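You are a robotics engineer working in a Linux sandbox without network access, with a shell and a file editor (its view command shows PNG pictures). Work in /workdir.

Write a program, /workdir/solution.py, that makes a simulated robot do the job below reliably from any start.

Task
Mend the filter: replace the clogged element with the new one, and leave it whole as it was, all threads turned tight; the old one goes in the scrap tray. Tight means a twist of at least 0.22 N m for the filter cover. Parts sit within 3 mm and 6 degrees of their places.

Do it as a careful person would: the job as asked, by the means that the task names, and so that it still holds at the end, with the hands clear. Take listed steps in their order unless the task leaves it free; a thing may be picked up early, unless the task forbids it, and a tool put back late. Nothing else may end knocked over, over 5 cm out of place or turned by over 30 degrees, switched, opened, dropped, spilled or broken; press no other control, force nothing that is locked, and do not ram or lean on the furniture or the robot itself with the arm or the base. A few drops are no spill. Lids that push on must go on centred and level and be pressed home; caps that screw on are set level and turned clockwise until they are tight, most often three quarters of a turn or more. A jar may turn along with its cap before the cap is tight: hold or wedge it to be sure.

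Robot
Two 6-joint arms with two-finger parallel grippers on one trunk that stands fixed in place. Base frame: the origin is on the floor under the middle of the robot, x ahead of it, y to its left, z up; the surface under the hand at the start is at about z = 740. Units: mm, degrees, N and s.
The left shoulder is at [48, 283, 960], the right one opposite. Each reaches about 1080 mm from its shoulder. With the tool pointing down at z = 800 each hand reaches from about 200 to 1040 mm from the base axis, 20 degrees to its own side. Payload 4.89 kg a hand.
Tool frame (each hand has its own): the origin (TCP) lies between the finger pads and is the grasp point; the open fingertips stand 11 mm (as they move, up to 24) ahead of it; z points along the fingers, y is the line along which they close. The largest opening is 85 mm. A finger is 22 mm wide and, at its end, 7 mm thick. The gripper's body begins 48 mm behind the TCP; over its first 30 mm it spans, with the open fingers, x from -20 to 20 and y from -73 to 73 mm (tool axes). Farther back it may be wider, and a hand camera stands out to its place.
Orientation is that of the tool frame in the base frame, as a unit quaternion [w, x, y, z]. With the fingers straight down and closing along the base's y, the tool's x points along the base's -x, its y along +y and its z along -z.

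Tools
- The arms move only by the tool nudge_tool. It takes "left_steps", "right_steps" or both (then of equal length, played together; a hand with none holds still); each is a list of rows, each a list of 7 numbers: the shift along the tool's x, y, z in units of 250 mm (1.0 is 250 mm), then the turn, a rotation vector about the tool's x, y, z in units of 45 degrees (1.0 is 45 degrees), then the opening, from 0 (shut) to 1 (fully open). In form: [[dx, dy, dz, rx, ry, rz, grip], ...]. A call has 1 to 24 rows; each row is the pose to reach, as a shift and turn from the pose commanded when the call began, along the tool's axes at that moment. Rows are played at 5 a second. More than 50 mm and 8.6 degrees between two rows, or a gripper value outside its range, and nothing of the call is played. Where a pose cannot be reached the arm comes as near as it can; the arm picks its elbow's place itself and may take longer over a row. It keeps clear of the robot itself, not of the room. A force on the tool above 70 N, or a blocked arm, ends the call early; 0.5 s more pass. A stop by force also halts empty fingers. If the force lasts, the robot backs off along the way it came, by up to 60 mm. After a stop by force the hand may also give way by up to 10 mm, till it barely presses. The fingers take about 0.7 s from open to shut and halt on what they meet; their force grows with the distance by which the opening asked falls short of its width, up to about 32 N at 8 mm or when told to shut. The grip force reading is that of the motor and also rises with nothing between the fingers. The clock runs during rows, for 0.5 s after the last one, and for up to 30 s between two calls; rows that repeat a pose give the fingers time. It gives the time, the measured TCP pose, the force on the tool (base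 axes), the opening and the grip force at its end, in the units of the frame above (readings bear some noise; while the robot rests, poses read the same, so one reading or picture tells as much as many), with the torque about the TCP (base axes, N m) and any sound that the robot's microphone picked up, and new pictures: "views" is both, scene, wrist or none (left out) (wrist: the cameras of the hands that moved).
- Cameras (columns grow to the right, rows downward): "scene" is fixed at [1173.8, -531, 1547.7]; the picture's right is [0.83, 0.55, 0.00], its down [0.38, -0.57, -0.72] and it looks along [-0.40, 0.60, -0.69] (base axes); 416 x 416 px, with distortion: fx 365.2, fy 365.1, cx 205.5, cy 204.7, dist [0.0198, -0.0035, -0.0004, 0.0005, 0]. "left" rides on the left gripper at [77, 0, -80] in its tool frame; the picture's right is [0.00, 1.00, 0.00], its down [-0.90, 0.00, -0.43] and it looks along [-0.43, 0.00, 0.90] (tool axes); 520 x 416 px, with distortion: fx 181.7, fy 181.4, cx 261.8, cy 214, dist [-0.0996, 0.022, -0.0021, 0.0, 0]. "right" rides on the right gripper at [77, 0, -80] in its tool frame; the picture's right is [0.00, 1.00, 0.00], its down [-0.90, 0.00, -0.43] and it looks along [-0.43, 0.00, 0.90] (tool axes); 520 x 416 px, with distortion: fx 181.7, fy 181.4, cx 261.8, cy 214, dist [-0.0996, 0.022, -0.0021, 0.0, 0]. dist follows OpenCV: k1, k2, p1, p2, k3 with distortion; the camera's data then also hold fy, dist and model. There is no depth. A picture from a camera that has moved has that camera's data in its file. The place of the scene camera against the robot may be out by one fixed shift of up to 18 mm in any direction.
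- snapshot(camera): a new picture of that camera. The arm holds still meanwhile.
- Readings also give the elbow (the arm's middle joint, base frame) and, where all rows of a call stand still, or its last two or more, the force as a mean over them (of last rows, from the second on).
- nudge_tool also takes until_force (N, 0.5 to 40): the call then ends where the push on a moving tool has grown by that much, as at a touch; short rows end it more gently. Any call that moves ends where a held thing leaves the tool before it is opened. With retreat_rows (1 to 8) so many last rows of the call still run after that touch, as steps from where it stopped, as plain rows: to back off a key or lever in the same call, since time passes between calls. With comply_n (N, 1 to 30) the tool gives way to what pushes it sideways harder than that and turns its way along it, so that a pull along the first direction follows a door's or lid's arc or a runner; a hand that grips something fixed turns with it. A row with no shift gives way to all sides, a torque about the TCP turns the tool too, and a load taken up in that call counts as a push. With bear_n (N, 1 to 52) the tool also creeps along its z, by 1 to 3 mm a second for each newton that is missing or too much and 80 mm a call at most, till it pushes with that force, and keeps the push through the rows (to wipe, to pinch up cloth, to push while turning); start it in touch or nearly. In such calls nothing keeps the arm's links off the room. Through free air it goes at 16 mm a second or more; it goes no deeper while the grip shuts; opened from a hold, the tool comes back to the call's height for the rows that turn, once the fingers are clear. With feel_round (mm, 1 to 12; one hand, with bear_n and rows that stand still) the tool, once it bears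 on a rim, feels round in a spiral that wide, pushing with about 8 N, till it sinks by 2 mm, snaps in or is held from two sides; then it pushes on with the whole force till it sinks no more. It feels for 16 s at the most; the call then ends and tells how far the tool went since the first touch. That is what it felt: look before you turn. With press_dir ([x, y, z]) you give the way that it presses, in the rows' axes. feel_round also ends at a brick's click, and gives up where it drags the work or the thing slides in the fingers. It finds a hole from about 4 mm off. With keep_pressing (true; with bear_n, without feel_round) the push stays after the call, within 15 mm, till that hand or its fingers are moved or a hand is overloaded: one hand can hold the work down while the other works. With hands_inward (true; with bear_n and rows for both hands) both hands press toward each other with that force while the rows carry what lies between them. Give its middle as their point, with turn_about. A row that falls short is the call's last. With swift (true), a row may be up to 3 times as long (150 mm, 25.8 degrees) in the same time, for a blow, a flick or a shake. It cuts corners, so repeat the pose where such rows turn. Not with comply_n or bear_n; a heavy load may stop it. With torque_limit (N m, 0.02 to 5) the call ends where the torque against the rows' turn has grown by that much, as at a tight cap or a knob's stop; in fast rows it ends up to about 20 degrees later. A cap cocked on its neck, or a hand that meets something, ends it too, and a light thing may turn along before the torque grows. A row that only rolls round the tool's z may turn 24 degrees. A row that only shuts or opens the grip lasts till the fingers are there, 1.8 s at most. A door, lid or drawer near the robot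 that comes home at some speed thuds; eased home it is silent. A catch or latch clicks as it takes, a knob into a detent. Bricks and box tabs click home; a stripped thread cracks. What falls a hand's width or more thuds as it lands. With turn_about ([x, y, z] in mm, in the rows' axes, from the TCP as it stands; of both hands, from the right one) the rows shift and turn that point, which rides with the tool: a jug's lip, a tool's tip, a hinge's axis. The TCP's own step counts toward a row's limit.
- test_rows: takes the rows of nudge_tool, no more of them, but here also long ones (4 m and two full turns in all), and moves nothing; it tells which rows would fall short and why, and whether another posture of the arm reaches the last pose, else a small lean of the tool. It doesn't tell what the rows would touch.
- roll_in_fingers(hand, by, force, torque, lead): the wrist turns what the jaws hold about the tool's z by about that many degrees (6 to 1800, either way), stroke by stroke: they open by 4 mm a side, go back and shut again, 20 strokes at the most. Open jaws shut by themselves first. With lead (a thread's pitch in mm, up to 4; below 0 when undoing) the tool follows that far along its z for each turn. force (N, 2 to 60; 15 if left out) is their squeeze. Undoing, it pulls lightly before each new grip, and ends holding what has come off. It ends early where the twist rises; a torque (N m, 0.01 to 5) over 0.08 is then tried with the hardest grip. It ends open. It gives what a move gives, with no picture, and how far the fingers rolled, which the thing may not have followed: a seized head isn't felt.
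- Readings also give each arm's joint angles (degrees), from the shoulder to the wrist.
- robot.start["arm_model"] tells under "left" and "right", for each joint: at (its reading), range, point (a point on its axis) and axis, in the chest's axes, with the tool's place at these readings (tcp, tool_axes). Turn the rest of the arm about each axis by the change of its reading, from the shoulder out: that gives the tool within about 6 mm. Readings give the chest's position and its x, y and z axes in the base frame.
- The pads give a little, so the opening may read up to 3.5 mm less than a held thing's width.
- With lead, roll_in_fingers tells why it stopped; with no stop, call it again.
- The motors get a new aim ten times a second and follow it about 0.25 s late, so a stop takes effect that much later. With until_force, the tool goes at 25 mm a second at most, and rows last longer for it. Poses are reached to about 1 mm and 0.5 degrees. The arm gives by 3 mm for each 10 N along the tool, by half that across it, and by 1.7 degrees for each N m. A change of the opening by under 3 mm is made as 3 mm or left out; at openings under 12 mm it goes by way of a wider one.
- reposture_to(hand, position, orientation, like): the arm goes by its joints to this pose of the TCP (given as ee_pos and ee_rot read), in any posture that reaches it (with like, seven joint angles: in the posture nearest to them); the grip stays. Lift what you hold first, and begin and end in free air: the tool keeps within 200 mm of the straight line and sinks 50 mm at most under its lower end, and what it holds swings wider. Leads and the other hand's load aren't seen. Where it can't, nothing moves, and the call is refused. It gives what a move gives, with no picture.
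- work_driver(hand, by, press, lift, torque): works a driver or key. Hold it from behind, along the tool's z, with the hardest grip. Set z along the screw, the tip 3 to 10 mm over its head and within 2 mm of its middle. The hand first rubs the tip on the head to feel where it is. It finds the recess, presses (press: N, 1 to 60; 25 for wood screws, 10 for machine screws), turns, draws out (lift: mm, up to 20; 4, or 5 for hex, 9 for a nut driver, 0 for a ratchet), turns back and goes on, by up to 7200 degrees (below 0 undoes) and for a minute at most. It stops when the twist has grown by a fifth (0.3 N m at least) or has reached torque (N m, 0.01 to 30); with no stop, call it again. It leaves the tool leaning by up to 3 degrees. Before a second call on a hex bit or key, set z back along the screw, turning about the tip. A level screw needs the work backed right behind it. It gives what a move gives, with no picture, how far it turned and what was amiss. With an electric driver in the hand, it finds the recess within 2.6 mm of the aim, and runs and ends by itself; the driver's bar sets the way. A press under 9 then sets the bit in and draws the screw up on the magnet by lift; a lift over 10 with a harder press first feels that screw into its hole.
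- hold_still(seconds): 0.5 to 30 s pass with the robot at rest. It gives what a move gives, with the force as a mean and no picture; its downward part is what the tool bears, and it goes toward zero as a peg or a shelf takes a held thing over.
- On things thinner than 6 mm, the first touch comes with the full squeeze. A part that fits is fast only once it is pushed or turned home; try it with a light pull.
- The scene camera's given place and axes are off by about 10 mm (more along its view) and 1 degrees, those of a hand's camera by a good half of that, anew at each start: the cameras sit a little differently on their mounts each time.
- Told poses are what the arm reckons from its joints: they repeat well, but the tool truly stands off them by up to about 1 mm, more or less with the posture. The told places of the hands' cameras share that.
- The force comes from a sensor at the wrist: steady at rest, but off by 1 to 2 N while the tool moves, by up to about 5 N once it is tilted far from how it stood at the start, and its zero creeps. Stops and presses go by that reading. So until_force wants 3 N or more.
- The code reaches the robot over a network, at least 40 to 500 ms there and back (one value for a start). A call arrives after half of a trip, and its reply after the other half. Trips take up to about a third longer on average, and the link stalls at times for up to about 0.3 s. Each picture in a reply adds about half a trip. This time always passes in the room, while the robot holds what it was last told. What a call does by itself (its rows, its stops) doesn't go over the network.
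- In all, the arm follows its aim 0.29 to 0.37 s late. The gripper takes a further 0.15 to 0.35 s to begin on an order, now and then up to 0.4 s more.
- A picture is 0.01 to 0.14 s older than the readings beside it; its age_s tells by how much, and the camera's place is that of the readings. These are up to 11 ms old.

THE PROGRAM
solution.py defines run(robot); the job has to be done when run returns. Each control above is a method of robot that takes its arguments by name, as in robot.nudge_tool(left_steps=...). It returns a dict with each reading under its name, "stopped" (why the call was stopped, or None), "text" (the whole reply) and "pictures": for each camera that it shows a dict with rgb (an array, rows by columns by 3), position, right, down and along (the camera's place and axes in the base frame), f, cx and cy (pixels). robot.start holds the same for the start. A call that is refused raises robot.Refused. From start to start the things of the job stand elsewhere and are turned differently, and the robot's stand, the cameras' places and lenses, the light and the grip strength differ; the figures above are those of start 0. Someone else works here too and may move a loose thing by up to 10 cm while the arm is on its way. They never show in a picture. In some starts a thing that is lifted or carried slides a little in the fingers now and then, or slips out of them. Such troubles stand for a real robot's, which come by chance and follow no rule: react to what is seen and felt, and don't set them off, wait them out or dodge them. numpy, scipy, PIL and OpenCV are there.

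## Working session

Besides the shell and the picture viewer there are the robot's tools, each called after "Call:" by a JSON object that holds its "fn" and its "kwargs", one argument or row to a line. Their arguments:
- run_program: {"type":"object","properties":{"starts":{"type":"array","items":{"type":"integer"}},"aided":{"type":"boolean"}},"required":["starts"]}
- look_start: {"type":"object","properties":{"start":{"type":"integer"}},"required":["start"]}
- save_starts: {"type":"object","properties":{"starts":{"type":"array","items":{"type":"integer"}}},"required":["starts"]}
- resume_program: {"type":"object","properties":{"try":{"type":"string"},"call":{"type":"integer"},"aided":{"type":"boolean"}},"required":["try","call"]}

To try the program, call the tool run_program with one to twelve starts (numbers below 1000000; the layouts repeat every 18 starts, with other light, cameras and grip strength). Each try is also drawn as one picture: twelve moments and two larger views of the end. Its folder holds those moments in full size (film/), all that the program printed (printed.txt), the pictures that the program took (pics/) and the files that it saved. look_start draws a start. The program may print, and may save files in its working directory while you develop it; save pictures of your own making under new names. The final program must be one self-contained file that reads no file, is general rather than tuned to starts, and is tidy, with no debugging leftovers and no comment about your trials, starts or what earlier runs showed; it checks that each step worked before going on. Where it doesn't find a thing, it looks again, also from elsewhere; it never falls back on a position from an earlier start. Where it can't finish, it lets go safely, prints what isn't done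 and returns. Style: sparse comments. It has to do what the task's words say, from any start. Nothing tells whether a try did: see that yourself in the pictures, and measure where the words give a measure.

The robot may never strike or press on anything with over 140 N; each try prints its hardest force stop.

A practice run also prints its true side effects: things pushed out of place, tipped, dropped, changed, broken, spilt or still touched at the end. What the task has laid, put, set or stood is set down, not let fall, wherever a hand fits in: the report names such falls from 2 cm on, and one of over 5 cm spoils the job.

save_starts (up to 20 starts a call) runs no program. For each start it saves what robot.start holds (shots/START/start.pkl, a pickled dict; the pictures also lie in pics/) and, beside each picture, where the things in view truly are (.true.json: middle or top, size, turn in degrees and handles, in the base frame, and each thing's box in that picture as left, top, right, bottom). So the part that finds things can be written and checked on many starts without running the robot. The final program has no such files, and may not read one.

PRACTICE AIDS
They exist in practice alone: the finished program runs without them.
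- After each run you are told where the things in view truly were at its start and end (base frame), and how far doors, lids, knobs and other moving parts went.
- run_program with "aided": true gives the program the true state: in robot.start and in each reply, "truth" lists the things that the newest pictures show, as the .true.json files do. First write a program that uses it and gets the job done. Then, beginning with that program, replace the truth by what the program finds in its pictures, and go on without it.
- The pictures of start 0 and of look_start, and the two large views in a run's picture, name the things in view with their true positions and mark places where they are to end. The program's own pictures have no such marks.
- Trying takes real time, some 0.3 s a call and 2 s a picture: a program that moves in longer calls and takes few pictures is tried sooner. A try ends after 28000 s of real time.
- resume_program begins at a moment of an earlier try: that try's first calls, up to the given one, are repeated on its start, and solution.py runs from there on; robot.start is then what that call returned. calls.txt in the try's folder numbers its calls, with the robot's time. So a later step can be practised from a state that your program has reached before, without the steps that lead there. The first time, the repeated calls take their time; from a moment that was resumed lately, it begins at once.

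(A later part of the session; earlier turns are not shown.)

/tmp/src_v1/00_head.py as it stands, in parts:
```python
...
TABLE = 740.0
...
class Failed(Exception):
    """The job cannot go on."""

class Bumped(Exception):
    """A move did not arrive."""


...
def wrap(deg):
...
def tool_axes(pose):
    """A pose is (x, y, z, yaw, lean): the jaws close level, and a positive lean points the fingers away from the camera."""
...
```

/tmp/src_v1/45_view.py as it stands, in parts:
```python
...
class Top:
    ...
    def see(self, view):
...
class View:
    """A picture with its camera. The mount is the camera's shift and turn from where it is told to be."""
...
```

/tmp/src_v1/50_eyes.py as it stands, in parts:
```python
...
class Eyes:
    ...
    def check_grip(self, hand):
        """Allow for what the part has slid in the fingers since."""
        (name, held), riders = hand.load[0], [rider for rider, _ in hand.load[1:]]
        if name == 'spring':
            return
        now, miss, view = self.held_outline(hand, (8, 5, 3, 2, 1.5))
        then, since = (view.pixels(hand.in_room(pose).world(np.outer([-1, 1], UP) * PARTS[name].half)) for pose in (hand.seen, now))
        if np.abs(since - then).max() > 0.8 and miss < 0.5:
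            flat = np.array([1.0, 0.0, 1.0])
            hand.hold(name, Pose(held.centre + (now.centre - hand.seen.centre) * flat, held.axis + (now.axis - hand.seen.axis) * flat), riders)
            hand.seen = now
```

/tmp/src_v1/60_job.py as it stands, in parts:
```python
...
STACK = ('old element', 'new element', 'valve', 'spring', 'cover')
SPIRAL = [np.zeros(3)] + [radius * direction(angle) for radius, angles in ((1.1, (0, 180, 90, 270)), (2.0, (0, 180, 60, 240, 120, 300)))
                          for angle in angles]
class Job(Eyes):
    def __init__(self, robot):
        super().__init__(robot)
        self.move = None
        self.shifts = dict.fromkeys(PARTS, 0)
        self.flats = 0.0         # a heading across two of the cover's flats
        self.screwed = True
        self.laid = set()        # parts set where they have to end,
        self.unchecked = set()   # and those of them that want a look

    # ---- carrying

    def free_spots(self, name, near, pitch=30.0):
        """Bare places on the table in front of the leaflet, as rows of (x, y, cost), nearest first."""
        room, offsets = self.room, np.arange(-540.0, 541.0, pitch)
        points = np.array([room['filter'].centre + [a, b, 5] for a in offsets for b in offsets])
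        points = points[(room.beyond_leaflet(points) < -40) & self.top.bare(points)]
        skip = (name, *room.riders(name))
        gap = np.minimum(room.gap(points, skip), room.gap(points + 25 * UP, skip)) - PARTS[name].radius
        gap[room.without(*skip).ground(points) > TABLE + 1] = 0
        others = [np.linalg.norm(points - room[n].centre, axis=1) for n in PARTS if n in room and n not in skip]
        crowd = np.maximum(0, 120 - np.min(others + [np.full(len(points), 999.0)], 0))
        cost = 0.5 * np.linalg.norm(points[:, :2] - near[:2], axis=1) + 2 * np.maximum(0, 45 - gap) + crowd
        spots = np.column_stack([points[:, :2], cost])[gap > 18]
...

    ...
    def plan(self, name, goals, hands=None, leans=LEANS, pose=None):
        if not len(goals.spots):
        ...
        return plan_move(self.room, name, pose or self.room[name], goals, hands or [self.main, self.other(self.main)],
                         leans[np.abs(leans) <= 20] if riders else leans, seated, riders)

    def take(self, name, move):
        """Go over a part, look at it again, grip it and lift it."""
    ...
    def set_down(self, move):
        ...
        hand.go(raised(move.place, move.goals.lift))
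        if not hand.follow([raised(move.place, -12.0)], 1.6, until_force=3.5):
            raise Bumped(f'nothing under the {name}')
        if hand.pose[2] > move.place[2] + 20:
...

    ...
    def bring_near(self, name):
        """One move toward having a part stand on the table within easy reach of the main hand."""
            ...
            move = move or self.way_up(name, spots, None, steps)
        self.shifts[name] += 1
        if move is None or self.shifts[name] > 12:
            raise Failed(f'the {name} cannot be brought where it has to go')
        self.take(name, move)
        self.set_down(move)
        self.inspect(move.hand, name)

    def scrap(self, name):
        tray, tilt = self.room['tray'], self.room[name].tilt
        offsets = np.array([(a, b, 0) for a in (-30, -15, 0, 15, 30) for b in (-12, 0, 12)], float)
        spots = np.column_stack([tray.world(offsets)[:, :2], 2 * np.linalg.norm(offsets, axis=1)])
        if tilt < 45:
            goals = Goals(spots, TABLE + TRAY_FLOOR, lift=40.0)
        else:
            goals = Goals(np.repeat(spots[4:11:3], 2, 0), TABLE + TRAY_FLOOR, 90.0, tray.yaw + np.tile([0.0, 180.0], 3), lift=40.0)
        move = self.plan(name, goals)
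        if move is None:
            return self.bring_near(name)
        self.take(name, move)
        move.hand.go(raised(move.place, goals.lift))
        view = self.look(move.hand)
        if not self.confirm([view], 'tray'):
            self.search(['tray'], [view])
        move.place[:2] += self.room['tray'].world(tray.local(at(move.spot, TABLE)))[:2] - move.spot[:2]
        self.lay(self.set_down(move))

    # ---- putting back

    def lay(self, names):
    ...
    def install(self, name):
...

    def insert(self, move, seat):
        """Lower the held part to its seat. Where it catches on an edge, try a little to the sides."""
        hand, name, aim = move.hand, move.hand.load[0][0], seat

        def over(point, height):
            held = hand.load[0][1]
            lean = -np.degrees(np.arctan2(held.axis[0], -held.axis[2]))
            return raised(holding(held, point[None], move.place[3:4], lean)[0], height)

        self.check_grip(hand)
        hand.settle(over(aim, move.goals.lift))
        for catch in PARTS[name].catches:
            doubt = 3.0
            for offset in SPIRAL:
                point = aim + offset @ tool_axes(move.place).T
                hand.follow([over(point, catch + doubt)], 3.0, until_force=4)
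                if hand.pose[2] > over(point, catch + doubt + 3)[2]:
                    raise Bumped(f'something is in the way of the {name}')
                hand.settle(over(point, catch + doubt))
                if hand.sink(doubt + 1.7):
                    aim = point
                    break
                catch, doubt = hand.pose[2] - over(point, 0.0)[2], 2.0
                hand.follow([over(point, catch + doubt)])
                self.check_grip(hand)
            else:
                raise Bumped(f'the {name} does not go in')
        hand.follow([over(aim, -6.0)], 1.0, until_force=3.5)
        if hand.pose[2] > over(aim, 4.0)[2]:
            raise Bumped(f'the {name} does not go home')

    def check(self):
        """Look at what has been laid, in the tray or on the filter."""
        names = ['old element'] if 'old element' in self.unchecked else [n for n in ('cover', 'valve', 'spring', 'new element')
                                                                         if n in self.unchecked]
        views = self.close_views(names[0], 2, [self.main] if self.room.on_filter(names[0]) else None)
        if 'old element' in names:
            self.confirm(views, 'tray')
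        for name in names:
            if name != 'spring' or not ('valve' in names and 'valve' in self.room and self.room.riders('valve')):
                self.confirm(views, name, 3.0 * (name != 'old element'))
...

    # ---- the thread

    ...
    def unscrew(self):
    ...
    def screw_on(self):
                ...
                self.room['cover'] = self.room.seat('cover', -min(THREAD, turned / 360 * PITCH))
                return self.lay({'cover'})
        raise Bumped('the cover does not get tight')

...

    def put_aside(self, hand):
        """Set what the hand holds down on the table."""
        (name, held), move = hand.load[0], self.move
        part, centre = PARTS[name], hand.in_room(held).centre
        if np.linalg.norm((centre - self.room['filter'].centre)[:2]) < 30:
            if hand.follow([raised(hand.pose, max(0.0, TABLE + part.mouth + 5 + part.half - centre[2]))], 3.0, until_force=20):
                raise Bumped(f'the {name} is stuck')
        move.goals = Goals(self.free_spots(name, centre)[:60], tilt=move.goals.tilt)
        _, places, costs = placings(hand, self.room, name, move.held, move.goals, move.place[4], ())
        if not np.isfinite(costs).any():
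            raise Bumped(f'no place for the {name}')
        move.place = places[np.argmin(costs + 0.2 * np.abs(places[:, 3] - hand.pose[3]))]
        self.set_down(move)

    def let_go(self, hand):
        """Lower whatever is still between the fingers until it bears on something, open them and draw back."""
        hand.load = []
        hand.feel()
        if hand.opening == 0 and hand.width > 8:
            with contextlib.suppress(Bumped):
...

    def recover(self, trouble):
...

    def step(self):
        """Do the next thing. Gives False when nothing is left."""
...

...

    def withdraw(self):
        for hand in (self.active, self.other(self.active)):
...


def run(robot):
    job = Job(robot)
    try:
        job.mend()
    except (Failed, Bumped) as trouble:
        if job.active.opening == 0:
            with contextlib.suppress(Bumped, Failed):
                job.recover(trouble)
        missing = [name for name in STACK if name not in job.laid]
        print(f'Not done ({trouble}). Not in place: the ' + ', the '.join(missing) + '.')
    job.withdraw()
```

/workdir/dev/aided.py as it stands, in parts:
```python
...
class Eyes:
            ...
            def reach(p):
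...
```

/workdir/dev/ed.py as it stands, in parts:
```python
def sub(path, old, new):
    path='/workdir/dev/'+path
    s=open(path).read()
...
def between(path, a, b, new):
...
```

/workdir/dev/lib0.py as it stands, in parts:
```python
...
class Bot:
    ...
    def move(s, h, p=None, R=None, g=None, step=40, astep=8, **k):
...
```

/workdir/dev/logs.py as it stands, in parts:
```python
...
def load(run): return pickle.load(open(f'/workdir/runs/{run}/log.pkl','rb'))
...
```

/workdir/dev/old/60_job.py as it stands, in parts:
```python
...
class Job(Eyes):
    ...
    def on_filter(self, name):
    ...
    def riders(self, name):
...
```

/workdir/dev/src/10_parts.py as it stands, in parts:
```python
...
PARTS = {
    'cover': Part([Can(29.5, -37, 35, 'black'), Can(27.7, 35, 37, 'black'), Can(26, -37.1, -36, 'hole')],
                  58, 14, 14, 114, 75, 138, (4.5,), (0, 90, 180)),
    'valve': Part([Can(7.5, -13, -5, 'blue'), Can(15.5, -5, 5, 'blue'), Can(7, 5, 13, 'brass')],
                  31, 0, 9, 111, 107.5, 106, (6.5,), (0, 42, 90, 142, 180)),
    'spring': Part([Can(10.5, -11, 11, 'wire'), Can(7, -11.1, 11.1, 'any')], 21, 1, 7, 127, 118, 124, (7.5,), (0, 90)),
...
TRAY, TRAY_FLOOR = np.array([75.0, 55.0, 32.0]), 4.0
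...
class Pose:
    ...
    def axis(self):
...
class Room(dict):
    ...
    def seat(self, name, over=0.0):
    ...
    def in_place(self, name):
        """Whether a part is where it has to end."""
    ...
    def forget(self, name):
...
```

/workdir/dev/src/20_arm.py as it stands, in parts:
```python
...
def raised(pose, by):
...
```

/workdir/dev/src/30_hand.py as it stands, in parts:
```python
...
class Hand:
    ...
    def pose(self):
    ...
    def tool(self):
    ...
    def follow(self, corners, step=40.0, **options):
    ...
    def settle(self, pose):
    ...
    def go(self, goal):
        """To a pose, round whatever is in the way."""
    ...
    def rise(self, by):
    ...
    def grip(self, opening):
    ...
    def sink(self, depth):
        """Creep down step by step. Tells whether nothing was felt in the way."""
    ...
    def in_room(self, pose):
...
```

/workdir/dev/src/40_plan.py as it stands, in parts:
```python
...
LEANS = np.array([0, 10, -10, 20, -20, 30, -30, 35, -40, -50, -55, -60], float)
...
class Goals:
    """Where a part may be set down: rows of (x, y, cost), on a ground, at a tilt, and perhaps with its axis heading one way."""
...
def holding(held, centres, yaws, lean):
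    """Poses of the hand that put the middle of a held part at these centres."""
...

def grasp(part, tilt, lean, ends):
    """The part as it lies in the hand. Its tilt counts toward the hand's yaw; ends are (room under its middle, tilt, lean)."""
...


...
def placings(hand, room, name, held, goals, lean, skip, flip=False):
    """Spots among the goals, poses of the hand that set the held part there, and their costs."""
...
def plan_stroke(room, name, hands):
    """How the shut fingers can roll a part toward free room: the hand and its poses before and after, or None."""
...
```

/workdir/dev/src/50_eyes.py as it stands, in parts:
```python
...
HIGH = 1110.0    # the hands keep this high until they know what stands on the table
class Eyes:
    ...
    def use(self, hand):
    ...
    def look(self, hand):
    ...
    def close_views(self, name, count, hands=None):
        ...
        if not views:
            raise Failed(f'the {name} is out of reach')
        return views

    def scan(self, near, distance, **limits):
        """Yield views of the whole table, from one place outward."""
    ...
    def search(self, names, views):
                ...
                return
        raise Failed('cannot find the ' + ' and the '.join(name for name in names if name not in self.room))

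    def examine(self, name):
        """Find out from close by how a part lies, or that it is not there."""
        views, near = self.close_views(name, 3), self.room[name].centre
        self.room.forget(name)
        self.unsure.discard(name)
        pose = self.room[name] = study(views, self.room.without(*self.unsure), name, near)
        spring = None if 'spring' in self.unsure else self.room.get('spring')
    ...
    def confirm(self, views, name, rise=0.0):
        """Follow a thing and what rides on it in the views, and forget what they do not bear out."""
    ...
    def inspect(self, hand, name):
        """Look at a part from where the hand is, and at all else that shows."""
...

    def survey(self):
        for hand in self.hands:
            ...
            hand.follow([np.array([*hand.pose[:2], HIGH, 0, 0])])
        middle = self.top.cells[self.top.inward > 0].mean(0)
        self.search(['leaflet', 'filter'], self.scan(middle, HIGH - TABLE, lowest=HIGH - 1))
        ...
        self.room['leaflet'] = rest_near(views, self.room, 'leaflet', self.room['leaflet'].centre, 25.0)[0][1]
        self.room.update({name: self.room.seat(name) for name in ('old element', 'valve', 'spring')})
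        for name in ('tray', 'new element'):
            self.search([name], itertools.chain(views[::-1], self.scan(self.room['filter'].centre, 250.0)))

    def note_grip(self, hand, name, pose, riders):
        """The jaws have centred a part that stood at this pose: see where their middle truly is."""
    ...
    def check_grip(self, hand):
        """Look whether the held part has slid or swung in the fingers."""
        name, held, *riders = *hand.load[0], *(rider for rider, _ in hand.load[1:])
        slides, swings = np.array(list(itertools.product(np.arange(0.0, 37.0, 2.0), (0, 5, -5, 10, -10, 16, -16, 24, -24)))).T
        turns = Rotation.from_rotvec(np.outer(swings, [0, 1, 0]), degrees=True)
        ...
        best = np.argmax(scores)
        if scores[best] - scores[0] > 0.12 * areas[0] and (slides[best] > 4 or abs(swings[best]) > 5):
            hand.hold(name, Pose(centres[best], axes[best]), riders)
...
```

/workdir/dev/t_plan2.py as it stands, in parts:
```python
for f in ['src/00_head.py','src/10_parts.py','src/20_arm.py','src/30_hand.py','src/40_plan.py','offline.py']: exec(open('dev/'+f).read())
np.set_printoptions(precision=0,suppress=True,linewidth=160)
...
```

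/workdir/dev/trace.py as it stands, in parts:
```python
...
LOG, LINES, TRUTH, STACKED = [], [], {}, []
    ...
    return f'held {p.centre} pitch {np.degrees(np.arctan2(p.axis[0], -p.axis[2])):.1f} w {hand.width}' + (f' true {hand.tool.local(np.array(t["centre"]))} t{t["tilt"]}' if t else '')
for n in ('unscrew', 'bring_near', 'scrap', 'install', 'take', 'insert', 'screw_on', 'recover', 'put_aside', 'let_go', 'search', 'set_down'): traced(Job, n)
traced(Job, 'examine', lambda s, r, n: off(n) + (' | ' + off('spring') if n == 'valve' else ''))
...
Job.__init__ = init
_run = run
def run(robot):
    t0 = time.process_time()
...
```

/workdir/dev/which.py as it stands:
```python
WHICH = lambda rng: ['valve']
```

```bash
cd /workdir; cat > /tmp/e.py <<'E'
import sys; sys.path.insert(0,'/workdir/dev')
from ed import *
sub('src/50_eyes.py', """        name, held, *riders = *hand.load[0], *(rider for rider, _ in hand.load[1:])
""", """        (name, held), riders = hand.load[0], [rider for rider, _ in hand.load[1:]]
""")
sub('src/50_eyes.py', "scores[best] - scores[0] > 0.12 * areas[0] and", "scores[best] - scores[0] > 0.15 * areas[0] and")
between('src/50_eyes.py', "    def survey(self):", "        middle = self.top.cells", """    def get_ready(self):
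        for hand in self.hands:
            self.top.see(View(self.robot.start['pictures'][hand.side], hand.mount, self.top))
            hand.follow([np.array([*hand.pose[:2], HIGH, 0, 0])])

    def survey(self):
""")
sub('src/50_eyes.py', """        self.room.update({name: self.room.seat(name) for name in ('old element', 'valve', 'spring')})
        for name in ('tray', 'new element'):
            self.search([name], itertools.chain(views[::-1], self.scan(self.room['filter'].centre, 250.0)))
""", """        for name in ('tray', 'new element'):
            self.search([name], itertools.chain(views[::-1], self.scan(self.room['filter'].centre, 250.0)))
        self.room.update({name: self.room.seat(name) for name in ('old element', 'valve', 'spring')})
""")
J='src/60_job.py'
sub(J, """        self.flats = 0.0         # a heading across two of the cover's flats
""", """        self.bumps = 0
        self.flats = None        # a heading across two of the cover's flats
""")
sub(J, """        self.unchecked = set()   # and those of them that want a look
""", """        self.unchecked = set()   # and those of them that want a look
        self.wanted = list(STACK)
""")
sub(J, "leans[np.abs(leans) <= 20] if riders else leans, seated, riders)", "leans[np.abs(leans) <= 20] if riders else leans, seated, riders, 20.0 * min(self.bumps, 4))")
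sub(J, """        if not hand.follow([raised(move.place, -12.0)], 1.6, until_force=3.5):
""", """        if not hand.follow([raised(move.place, 14.0), raised(move.place, -12.0)], [4.0, 1.6], until_force=3.5):
""") if 0 else None
sub(J, """        if not hand.follow([raised(move.place, -12.0)], 1.6, until_force=3.5):
""", """        if not any(hand.follow([raised(move.place, by)], step, until_force=3.5) for by, step in ((14.0, 3.0), (-12.0, 1.6))):
""")
between(J, "        self.shifts[name] += 1\n", "    def scrap(", """        self.shifts[name] += 1
        if self.shifts[name] > 14:
            raise Failed(f'the {name} cannot be brought where it has to go')
        if move is None:
            return self.roll_out(name)
        self.take(name, move)
        self.set_down(move)
        if pose.tilt > 4:
            self.unsure.add(name)
        else:
            self.inspect(move.hand, name)

    def roll_out(self, name):
        \"\"\"Stroke a part out of a place where the fingers cannot get round it.\"\"\"
        stroke = plan_stroke(self.room, name, self.hands)
        if stroke is None:
            raise Failed(f'the {name} is out of reach')
        hand, start, end = stroke
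        self.use(hand).grip(0)
        hand.go(raised(start, 25.0))
        self.unsure.add(name)
        if hand.follow([raised(start, -8.0)], 1.2, until_force=3.5):
            hand.follow([hand.pose + end - start], 1.5)
        hand.rise(35.0)
        hand.grip(50.0)

""")
sub(J, """            goals = Goals(spots, TABLE + TRAY_FLOOR, lift=40.0)""", """            goals = Goals(spots, TABLE + TRAY_FLOOR)""")
sub(J, """tray.yaw + np.tile([0.0, 180.0], 3), lift=40.0)""", """tray.yaw + np.tile([0.0, 180.0], 3))""")
sub(J, """        if move is None:
            return self.bring_near(name)
        self.take(name, move)
        move.hand.go(""", """        if self.room.in_place(name) and (move is None or self.bumps > 2):
            return self.lay({name})
        if move is None:
            return self.bring_near(name)
        self.take(name, move)
        move.hand.go(""")
between(J, "    def insert(self", "    # ---- the thread", """    def insert(self, move, seat):
        \"\"\"Lower the held part to its seat. Where it catches on an edge, try a little to the sides.\"\"\"
        hand, (name, held), aim = move.hand, move.hand.load[0], seat

        def over(point, height):
            return raised(holding(held, point[None], move.place[3:4], -pitch(held))[0], height)

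        if name != 'spring':
            self.check_grip(hand)
        hand.settle(over(aim, move.goals.lift))
        for catch in PARTS[name].catches:
            doubt = 3.0
            for offset in SPIRAL:
                point = aim + offset @ tool_axes(move.place).T
                hand.follow([over(point, catch + doubt)], 3.0, until_force=4)
                if hand.pose[2] > over(point, catch + doubt + 3)[2]:
                    raise Bumped(f'something is in the way of the {name}')
                hand.settle(over(point, catch + doubt))
                if hand.sink(doubt + 1.7):
                    aim = point
                    break
                catch, doubt = hand.pose[2] - over(point, 0.0)[2], 2.0
                hand.follow([over(point, catch + doubt)])
            else:
                raise Bumped(f'the {name} does not go in')
        hand.follow([over(aim, -6.0)], 1.0, until_force=3.5)
        if hand.pose[2] > over(aim, 4.0)[2]:
            raise Bumped(f'the {name} does not go home')

    def check(self):
        \"\"\"Look at what has been laid uppermost on the filter, or else in the tray.\"\"\"
        name = max(self.unchecked, key=STACK.index)
        under = {name} if name == 'old element' else set(STACK[1:STACK.index(name) + 1])
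        name = 'valve' if name in self.room.riders('valve') else name
        views = self.close_views(name, 2, None if name == 'old element' else [self.main])
        if name == 'old element':
            self.confirm(views, 'tray')
        if self.confirm(views, name, 3.0 * (name != 'old element')) and 'tray' in self.room and self.room.in_place(name):
            self.unchecked -= under

""")
sub(J, """                return self.lay({'cover'})""", """                return self.lay({'cover'} | self.laid & {'old element'})""")
between(J, "    def put_aside(self", "    def let_go(", """    def put_aside(self, hand):
        \"\"\"Set what the hand holds down on the table, upright if that can be done.\"\"\"
        (name, held), move = hand.load[0], self.move
        part, centre = PARTS[name], hand.in_room(held).centre
        if np.linalg.norm((centre - self.room['filter'].centre)[:2]) < 30:
            if hand.follow([raised(hand.pose, max(0.0, TABLE + part.mouth + 5 + part.half - centre[2]))], 3.0, until_force=20):
                raise Bumped(f'the {name} is stuck')
        spots = self.free_spots(name, centre)[:60]
        for tilt, sign in itertools.product(part.rests, (1, -1)):
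            lean, move.goals = wrap(-pitch(held) - sign * tilt), Goals(spots, tilt=tilt)
            if len(spots) and LEANS.min() - 3 <= lean <= LEANS.max() + 3:
                _, places, costs = placings(hand, self.room, name, held, move.goals, lean, ())
                if np.isfinite(costs).any():
                    move.place = places[np.argmin(costs + 0.2 * np.abs(places[:, 3] - hand.pose[3]))]
                    self.set_down(move)
                    return self.unsure.add(name)
        raise Bumped(f'no place for the {name}')

""")
between(J, "    def step(self):", "    def withdraw(", """    def next_part(self):
        \"\"\"The first part that is not yet where it has to end. What was laid on top of it has to come off again.\"\"\"
        self.laid = {name for name in self.laid if self.room.in_place(name)}
        name = next((name for name in self.wanted if name not in self.laid), None)
        if name in STACK[1:]:
            self.laid &= set(STACK[:STACK.index(name)])
        self.unchecked &= self.laid
        return name

    def step(self):
        \"\"\"Do the next thing. Gives False when nothing is left.\"\"\"
        room = self.room
        lost = [name for name in ('tray', 'cover', *self.wanted[:-1]) if name not in room]
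        if self.flats is None:
            self.survey()
            self.flats = float(room['filter'].yaw)
        elif lost:
            self.search(lost, itertools.chain([self.look(self.active)], self.scan(self.active.tool.centre, 230.0)))
        elif self.unsure:
            self.examine(max(self.unsure))
        else:
            name = self.next_part()
            in_way = [each for each in STACK[:0:-1] if each not in self.laid and room.on_filter(each) and each not in room.riders('valve')]
            if self.screwed and 'cover' not in self.laid:
                self.unscrew()
            elif in_way:
                self.bring_near(in_way[0])
            elif self.unchecked:
                self.check()
            elif name == 'old element':
                self.scrap(name)
            elif name:
                self.install(name)
            else:
                return False
        return True

    def mend(self):
        self.get_ready()
        for _ in range(100):
            try:
                if not self.step():
                    return
            except Changed:
                continue
            except (Bumped, Dropped) as trouble:
                self.bumps += isinstance(trouble, Bumped)
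                if self.bumps > 10:
                    raise
                self.recover(trouble)
            except Astray as trouble:
                # The filter can still be made whole when only the old element has got away.
                if trouble.names != ['old element'] or self.screwed and 'cover' not in self.laid:
                    raise
                self.wanted.remove('old element')
                self.laid.discard('old element')
                self.unsure.discard('old element')
        raise Failed('too many mishaps')

""")
between(J, "def run(robot):", None, """def run(robot):
    job, why = Job(robot), 'the old element has got away'
    try:
        job.mend()
    except Exception as trouble:
        why = trouble
        if job.active.opening == 0:
            with contextlib.suppress(Bumped, Failed):
                job.recover(trouble)
    job.withdraw()
    missing = [name for name in STACK if name not in job.laid]
    if missing:
        print(f'Not done ({why}). Not in place: the ' + ', the '.join(missing) + '.')
""")
sub(J, "raise Failed(f'the {name} cannot be brought where it has to go')", "raise Astray([name], 'cannot move')")
sub(J, "raise Failed(f'the {name} is out of reach')", "raise Astray([name], 'cannot reach')")
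sub('src/50_eyes.py', "raise Failed(f'the {name} is out of reach')", "raise Astray([name], 'cannot reach')")
sub('src/50_eyes.py', "raise Failed('cannot find the ' + ' and the '.join(name for name in names if name not in self.room))", "raise Astray([name for name in names if name not in self.room], 'cannot find')")
sub('src/00_head.py', """class Bumped(Exception):""", """class Astray(Failed):
    \"\"\"Things are out of sight or out of reach.\"\"\"

    def __init__(self, names, why):
        super().__init__(f'{why} the ' + ' and the '.join(names))
        self.names = names


class Bumped(Exception):""")
sub('src/40_plan.py', """def grasp(part,""", """def pitch(held):
    \"\"\"How far a held part's axis is swung from pointing back along the fingers.\"\"\"
    return np.degrees(np.arctan2(held.axis[0], -held.axis[2]))


def grasp(part,""")
sub(J, "def free_spots(self, name, near, pitch=30.0):", "def free_spots(self, name, near):")
sub(J, "np.arange(-540.0, 541.0, pitch)", "np.arange(-540.0, 541.0, 30.0)")
sub('trace.py', "'search', 'set_down'): traced", "'search', 'set_down', 'roll_out'): traced")
sub('trace.py', "_run = run\n", "_mend = Job.mend\ndef mend(self):\n    try: _mend(self)\n    except (Failed, Bumped): raise\n    except Exception: LINES.append(traceback.format_exc()); print(LINES[-1][-400:]); raise\nJob.mend = mend\n_run = run\n")
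E
python /tmp/e.py; dev/build.sh dev/trace.py dev/stress.py dev/which.py; sed -n '/def step/,/def withdraw/p' dev/src/60_job.py | head -5
```

```text
    def step(self):
        """Do the next thing. Gives False when nothing is left."""
        room = self.room
        lost = [name for name in ('tray', 'cover', *self.wanted[:-1]) if name not in room]
        if self.flats is None:
```

```bash
cd /workdir; cat > /tmp/e.py <<'E'
import sys; sys.path.insert(0,'/workdir/dev')
from ed import *
J='src/60_job.py'
sub(J, """        views = self.close_views(name, 2, None if name == 'old element' else [self.main])
""", """        views = self.close_views(name, 2, None if name == 'old element' else [self.main])
        self.unchecked -= {name, *self.room.riders(name)}
""")
between(J, "                # The filter can still be made whole", "        raise Failed('too many mishaps')", """                # The filter can still be made whole when only the old element has got away.
                inside = 'old element' in self.room and self.room.on_filter('old element')
                if trouble.names != ['old element'] or inside:
                    raise
                self.wanted = STACK[1:]
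                self.laid.discard('old element')
                self.unsure.discard('old element')
""")
sub(J, "self.wanted = list(STACK)", "self.wanted = STACK")
sub('src/50_eyes.py', """        self.room.forget(name)
        self.unsure.discard(name)
        pose =""", """        self.room.forget(name)
        self.unsure &= set(self.room)
        pose =""")
E
python /tmp/e.py; dev/build.sh dev/trace.py dev/stress.py dev/which.py
```

```text
(no output)
```

Call:
{"fn": "run_program", "kwargs": {
  "starts": [12,13,16,17,18,21,22,25],
  "aided": true
}}

```text
start 12: the program ran to its end; ended at 712 s after 427 calls; force stops 0; side effects: none; picture: runs/022_start12/film.png
truly, at the start (base frame, mm): new element middle [736.0, 169.0, 780.0], turned -80.0 degrees; filter cover middle [770.0, 10.0, 848.0], turned 90.0 degrees; scrap tray top [760.0, -240.0, 744.0], turned 92.0 degrees; leaflet middle [504.0, 68.0, 873.0], turned 80.0 degrees; scrap tray middle [760.0, -240.0, 756.0], turned 92.0 degrees
truly, at the end (base frame, mm): filter cover middle [770.0, 10.0, 848.0], turned 99.0 degrees; clogged element middle [758.0, -240.0, 784.0], turned 88.0 degrees; scrap tray top [760.0, -240.0, 744.0], turned 92.0 degrees
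{'valve': 231.65564865227418}
pics 58 cpu 30 [' Dropped  [744.9 105.5 889.1 -13.6   0. ]', ' Dropped  [651.1 -50.5 783.3 -58.5  -0.3]']

start 13: the program ran to its end; ended at 650 s after 375 calls; force stops 0; side effects: none; picture: runs/022_start13/film.png
truly, at the start (base frame, mm): new element middle [904.0, 234.0, 780.0], turned -88.0 degrees; filter cover middle [870.0, 60.0, 848.0], turned 90.0 degrees; scrap tray top [860.0, -190.0, 744.0], turned 92.0 degrees; wipes carton middle [530.0, 530.0, 795.0], turned 84.0 degrees; leaflet middle [602.0, 60.0, 873.0], turned 89.0 degrees
truly, at the end (base frame, mm): filter cover middle [870.0, 60.0, 848.0], turned 93.0 degrees; clogged element middle [856.0, -190.0, 784.0], turned 98.0 degrees; scrap tray top [860.0, -190.0, 744.0], turned 92.0 degrees; wipes carton middle [530.0, 530.0, 795.0], turned 84.0 degrees
{'valve': 557.8400397992519}
pics 47 cpu 25 [' Dropped  [ 854.  -189.4  854.     6.9    9.9]']

start 16: the program ran to its end; ended at 964 s after 565 calls; force stops 0; side effects: none; picture: runs/022_start16/film.png
truly, at the start (base frame, mm): new element middle [918.0, 178.0, 780.0], turned -8.0 degrees; filter cover middle [820.0, 10.0, 848.0], turned 90.0 degrees; scrap tray top [810.0, -240.0, 744.0], turned 92.0 degrees; scrap tray middle [810.0, -240.0, 756.0], turned 92.0 degrees; leaflet middle [528.0, -80.0, 873.0], turned 91.0 degrees; wipes carton middle [480.0, 480.0, 795.0], turned 84.0 degrees
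truly, at the end (base frame, mm): filter cover middle [820.0, 10.0, 848.0], turned 100.0 degrees; clogged element middle [809.0, -241.0, 784.0], turned 88.0 degrees; scrap tray top [810.0, -240.0, 744.0], turned 92.0 degrees
{'valve': 406.95900767730154}
pics 83 cpu 41 [' Dropped  [817.6  20.  896.6 -18.6   0.4]', ' Bumped a finger met something on the way down to the valve ']

start 17: the program ran to its end; ended at 659 s after 382 calls; force stops 0; side effects: none; picture: runs/022_start17/film.png
truly, at the start (base frame, mm): new element middle [812.0, 352.0, 780.0], turned -100.0 degrees; filter cover middle [870.0, 110.0, 848.0], turned 90.0 degrees; scrap tray top [860.0, -140.0, 744.0], turned 92.0 degrees; wipes carton middle [530.0, 580.0, 795.0], turned 84.0 degrees; leaflet middle [641.0, 170.0, 873.0], turned 89.0 degrees; scrap tray middle [860.0, -140.0, 756.0], turned 92.0 degrees
truly, at the end (base frame, mm): filter cover middle [870.0, 110.0, 848.0], turned 6.0 degrees; clogged element middle [857.0, -139.0, 784.0], turned 92.0 degrees; scrap tray top [860.0, -140.0, 744.0], turned 92.0 degrees; wipes carton middle [530.0, 580.0, 795.0], turned 84.0 degrees
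{'valve': 26.963298103114518}
pics 46 cpu 25 [' Dropped  [850.5 142.4 889.1 -26.8   0.1]']

start 18: the program ran to its end; ended at 770 s after 450 calls; force stops 0; side effects: none; picture: runs/022_start18/film.png
truly, at the start (base frame, mm): new element middle [900.0, 211.0, 780.0], turned 64.0 degrees; filter cover middle [870.0, 60.0, 848.0], turned 90.0 degrees; scrap tray top [860.0, -190.0, 744.0], turned 92.0 degrees; leaflet middle [639.0, 26.0, 873.0], turned 87.0 degrees; wipes carton middle [530.0, 530.0, 795.0], turned 84.0 degrees; scrap tray middle [860.0, -190.0, 756.0], turned 92.0 degrees
truly, at the end (base frame, mm): filter cover middle [870.0, 60.0, 848.0], turned 98.0 degrees; clogged element middle [855.0, -190.0, 784.0], turned 89.0 degrees; scrap tray top [860.0, -190.0, 744.0], turned 92.0 degrees; wipes carton middle [530.0, 530.0, 795.0], turned 84.0 degrees
{'valve': 177.49245589027578}
pics 60 cpu 32 [' Dropped  [913.1 275.3 849.6   0.3   0.2]', ' Changed  [889.2 188.1 809.3  58.1 -30. ]']

start 21: the program ran to its end; ended at 702 s after 409 calls; force stops 0; side effects: none; picture: runs/022_start21/film.png
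truly, at the start (base frame, mm): new element middle [1000.0, 140.0, 780.0], turned -19.0 degrees; filter cover middle [870.0, 60.0, 848.0], turned 90.0 degrees; scrap tray top [860.0, -190.0, 744.0], turned 92.0 degrees; leaflet middle [622.0, 156.0, 873.0], turned 104.0 degrees
truly, at the end (base frame, mm): filter cover middle [870.0, 60.0, 848.0], turned 7.0 degrees; clogged element middle [860.0, -186.0, 784.0], turned 90.0 degrees; scrap tray top [860.0, -190.0, 744.0], turned 92.0 degrees; wipes carton middle [530.0, 530.0, 795.0], turned 84.0 degrees
{'valve': 213.6237959985596}
pics 53 cpu 28 [' Dropped  [779.8 180.  783.3 -37.9   0. ]']

start 22: the program ran to its end; ended at 756 s after 407 calls; force stops 0; side effects: none; picture: runs/022_start22/film.png
truly, at the start (base frame, mm): new element middle [933.0, 160.0, 780.0], turned 162.0 degrees; filter cover middle [770.0, 60.0, 848.0], turned 90.0 degrees; scrap tray top [760.0, -190.0, 744.0], turned 92.0 degrees; scrap tray middle [760.0, -190.0, 756.0], turned 92.0 degrees; leaflet middle [532.0, 42.0, 873.0], turned 85.0 degrees; wipes carton middle [430.0, 530.0, 795.0], turned 84.0 degrees
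truly, at the end (base frame, mm): filter cover middle [770.0, 60.0, 848.0], turned 5.0 degrees; clogged element middle [759.0, -190.0, 784.0], turned 88.0 degrees; scrap tray top [760.0, -190.0, 744.0], turned 92.0 degrees; wipes carton middle [430.0, 530.0, 795.0], turned 84.0 degrees
{'valve': 191.28909438141838}
pics 53 cpu 28 [' Dropped  [680.6 -60.8 783.2 -57.9   0.2]']

start 25: the program ran to its end; ended at 879 s after 531 calls; force stops 0; side effects: none; picture: runs/022_start25/film.png
truly, at the start (base frame, mm): new element middle [896.0, 22.0, 780.0], turned -92.0 degrees; filter cover middle [820.0, -90.0, 848.0], turned 90.0 degrees; scrap tray top [810.0, -340.0, 744.0], turned 92.0 degrees; wipes carton middle [480.0, 380.0, 795.0], turned 84.0 degrees; leaflet middle [551.0, -158.0, 873.0], turned 81.0 degrees
truly, at the end (base frame, mm): new element middle [820.0, -90.0, 806.0], turned -112.0 degrees; filter cover middle [820.0, -90.0, 848.0], turned 96.0 degrees; clogged element middle [807.0, -340.0, 784.0], turned 86.0 degrees; scrap tray top [810.0, -340.0, 744.0], turned 92.0 degrees; wipes carton middle [480.0, 380.0, 795.0], turned 84.0 degrees; leaflet middle [551.0, -156.0, 873.0], turned 81.0 degrees
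{'valve': 458.4497731352293}
pics 77 cpu 43 [' Dropped  [820.5 -90.1 884.6  13.8  -0.2]']
```

```bash
cd /workdir && ls && ls runs | tail -20 && ls runs/022* && wc -l dev/src/*.py solution.py
```

```text
dev
pics
runs
shots
solution.py
start0
019_start5
019_start6
019_start7
019_start8
019_start9
020_start12
020_start13
020_start14
020_start15
020_start16
020_start9
021_start12
022_start12
022_start13
022_start16
022_start17
022_start18
022_start21
022_start22
022_start25
runs/022_start12:
calls.txt
film
film.png
log.pkl
pics
printed.txt
solution.py
trace.txt

runs/022_start13:
calls.txt
film
film.png
log.pkl
pics
printed.txt
solution.py
trace.txt

runs/022_start16:
calls.txt
film
film.png
log.pkl
pics
printed.txt
solution.py
trace.txt

runs/022_start17:
calls.txt
film
film.png
log.pkl
pics
printed.txt
solution.py
trace.txt

runs/022_start18:
calls.txt
film
film.png
log.pkl
pics
printed.txt
solution.py
trace.txt

runs/022_start21:
calls.txt
film
film.png
log.pkl
pics
printed.txt
solution.py
trace.txt

runs/022_start22:
calls.txt
film
film.png
log.pkl
pics
printed.txt
solution.py
trace.txt

runs/022_start25:
calls.txt
film
film.png
log.pkl
pics
printed.txt
solution.py
trace.txt
    71 dev/src/00_head.py
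   244 dev/src/10_parts.py
   137 dev/src/20_arm.py
   127 dev/src/30_hand.py
   145 dev/src/40_plan.py
   199 dev/src/45_view.py
   214 dev/src/47_find.py
   168 dev/src/50_eyes.py
   431 dev/src/60_job.py
  1841 solution.py
  3577 total
```

```bash
cd /workdir && cat dev/build.sh dev/trace.py dev/stress.py dev/which.py
```

```text
#!/bin/bash
# usage: build.sh [extra files appended]
cd /workdir
cat dev/src/{00_head,10_parts,20_arm,30_hand,40_plan,45_view,47_find,50_eyes,60_job}.py "$@" > solution.py
python -m pyflakes solution.py 2>/dev/null | head; python -c "import solution"; rm -rf __pycache__


import pickle, time, traceback
np.set_printoptions(precision=1, suppress=True, linewidth=200)
TRUE = {'cover': 'filter cover', 'valve': 'bypass valve', 'spring': 'hold-down spring', 'old element': 'clogged element', 'new element': 'new element', 'tray': 'scrap tray'}
QUIET = ('grip_cover', 'turn_cover', 'sink', 'confirm', 'note_grip', 'check_grip')
LOG, LINES, TRUTH, STACKED = [], [], {}, []
def say(*a): LINES.append('%5.0f ' % JOB.reply['t'] + '  ' * len(STACKED) + ' '.join(map(str, a)))
def show(p): return 'None' if p is None else f'{p.centre} t{p.tilt:.0f}' + (f' h{heading(p.axis):.0f}' if 1 < p.tilt < 179 else '')
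def off(n, p=None):
    p = p or JOB.room.get(n); t = TRUTH.get(TRUE.get(n))
    if p is None or t is None or 'centre' not in t: return f'{n}: {show(p)}' + (f' true {t.get("centre")} t{t.get("tilt")}' if t else '')
    return f'{n}: {show(p)} off {p.centre - t["centre"]} true t{t["tilt"]}'
def traced(cls, name, after=None):
    f = getattr(cls, name)
    def g(self, *a, **k):
        label = name + ' ' + ' '.join(str(x) for x in a if isinstance(x, (str, Exception)) or isinstance(x, list) and x and isinstance(x[0], str))
        for x in a:
            if isinstance(x, Move): label += f' {x.hand.side} pick {x.pick} place {x.place} tilt {x.goals.tilt} cost {x.cost:.0f}'
        if not (after and name in QUIET): say(label)
        STACKED.append(label.strip())
        try:
            r = f(self, *a, **k)
            if after: say((label + ': ') * (name in QUIET) + after(self, r, *a))
            return r
        except Exception as e:
            if not getattr(e, 'said', 0): say('!!', type(e).__name__, e, self.active.pose if hasattr(self, 'active') else ''); e.said = 1
            raise
        finally: STACKED.pop()
    setattr(cls, name, g)
def grip_line(s, r, hand, *a):
    n, p = hand.load[0]; t = TRUTH.get(TRUE[n])
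    return f'held {p.centre} pitch {np.degrees(np.arctan2(p.axis[0], -p.axis[2])):.1f} w {hand.width}' + (f' true {hand.tool.local(np.array(t["centre"]))} t{t["tilt"]}' if t else '')
for n in ('unscrew', 'bring_near', 'scrap', 'install', 'take', 'insert', 'screw_on', 'recover', 'put_aside', 'let_go', 'search', 'set_down', 'roll_out'): traced(Job, n)
traced(Job, 'examine', lambda s, r, n: off(n) + (' | ' + off('spring') if n == 'valve' else ''))
traced(Job, 'confirm', lambda s, r, v, n, *a: off(n) + ' q %.2f %.2f' % (evidence(v, s.room, n, s.room[n]) if n in s.room else (0, 0)) + (' rider %.2f' % evidence(v, s.room, 'spring', s.room['spring'])[0] if s.room.riders(n) else ''))
traced(Job, 'calibrate', lambda s, r, h: f'{h.side} mount {h.mount} yaw {s.room["filter"].yaw:.1f} ' + off('cover') + f' leaflet {s.room["leaflet"].centre} {s.room["leaflet"].yaw:.0f}')
traced(Job, 'survey', lambda s, r: f'leaflet {s.room["leaflet"].centre} {s.room["leaflet"].yaw:.0f} true ' + (str(np.array(TRUTH['leaflet']['centre']) - 96.5 * direction(TRUTH['leaflet']['yaw'] + 90.)) + str(TRUTH['leaflet']['yaw']) if 'leaflet' in TRUTH else '') + ' ' + off('tray'))
traced(Job, 'grip_cover', lambda s, r, *a: f'w {s.main.width} force {s.main.read("mean force") - r[0]} at {s.main.pose}'); traced(Job, 'turn_cover', lambda s, r, *a: f'{r[0]:.0f} {r[1]} f {s.main.read("wrist_force")} T {s.main.read("ft_torque")[2]:.2f}'); traced(Job, 'check'); traced(Job, 'note_grip', grip_line); traced(Job, 'check_grip', grip_line)
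traced(Job, 'pull_tight', lambda s, r, rest: f'{r} twist {s.main.read("ft_torque")[2] - rest[1][2]:.2f}')
traced(Hand, 'sink', lambda s, r, d: f'{r} at {s.pose} f {s.read("mean force")}')
_spot = spot
def spot(view, room, name):
    p = _spot(view, room, name); say('spot', off(name, p) if p else name + ' none', '%.2f %.2f' % evidence([view], room, name, p) if p else ''); return p
def look(self, hand):
    hand.feel()
    r = self.robot.snapshot(camera=hand.side)
    T = {t['name']: t for t in r.get('truth', [])}; TRUTH.update(T)
    LOG.append(dict(tag='/'.join(s.split(' pick')[0] for s in STACKED), cam=hand.side, pic=r['pictures'][hand.side], truth=T, mount=hand.mount.copy(), t=self.reply['t'],
                    reply={k: v for k, v in self.reply.items() if k not in ('pictures', 'truth', 'text')},
                    room={n: (p.centre, p.frame, p.yaw) for n, p in self.room.items()}, load=[(n, p.centre, p.axis) for n, p in hand.load]))
    say('look #%d' % (len(LOG) - 1), hand.side, hand.pose)
    view = View(r['pictures'][hand.side], hand.mount, self.top, hand.tool, hand.width)
    self.top.see(view)
    return view
Job.look = look
_init = Job.__init__
def init(self, robot):
    global JOB
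    JOB = self; _init(self, robot)
Job.__init__ = init
_mend = Job.mend
def mend(self):
    try: _mend(self)
    except (Failed, Bumped): raise
    except Exception: LINES.append(traceback.format_exc()); print(LINES[-1][-400:]); raise
Job.mend = mend
_run = run
def run(robot):
    t0 = time.process_time()
    try: _run(robot)
    except Exception: LINES.append(traceback.format_exc()); print(LINES[-1][-300:])
    finally:
        open('trace.txt', 'w').write('\n'.join(LINES) + '\n')
        pickle.dump(dict(start=dict(robot.start), log=LOG), open('log.pkl', 'wb'))
        print('pics', len(LOG), 'cpu %.0f' % (time.process_time() - t0), [l.split('!!')[1][:60] for l in LINES if '!!' in l][:8])


DROPS = {}
_play = Hand.play
def play(self, rows, **options):
    if self.load and self.opening == 0 and self.load[0][0] in DROPS:
        name = self.load[0][0]
        rows = np.array(rows, float)
        moved = np.linalg.norm(np.diff(np.vstack([np.zeros(3), rows[:, :3]]), axis=0), axis=1).cumsum()
        if moved[-1] >= DROPS[name] and not options and moved[-1] > 8:
            k = int(np.searchsorted(moved, DROPS.pop(name)))
            rows = np.vstack([rows, [rows[-1]] * 4])[:min(k + 4, 24)]
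            steps = [[float(v) for v in (*row[:3] / 250, *row[3:] / 45, 0 if i < k - 1 else min(1, (PARTS[name].width + 14) / 85))] for i, row in enumerate(rows)]
            self.job.reply = self.job.robot.nudge_tool(**{self.side + '_steps': steps})
            self.job.reply = self.job.robot.nudge_tool(**{self.side + '_steps': [[0.0] * 7] * 3})
            say('FORCED DROP', name, self.pose)
            raise Dropped()
        DROPS[name] -= moved[-1]
    return _play(self, rows, **options)
Hand.play = play
_run2 = run
def run(robot):
    rng = np.random.default_rng(int(abs(robot.start['pictures']['left']['f']) * 1e4) + int(abs(robot.start['left_ee_pos'][0]) * 10))
    DROPS.clear()
    for name in WHICH(rng):
        DROPS[name] = rng.uniform(15, {'cover': 750, 'valve': 600, 'spring': 200}.get(name, 400))
    print(DROPS)
    _run2(robot)
WHICH = lambda rng: ['valve']
```

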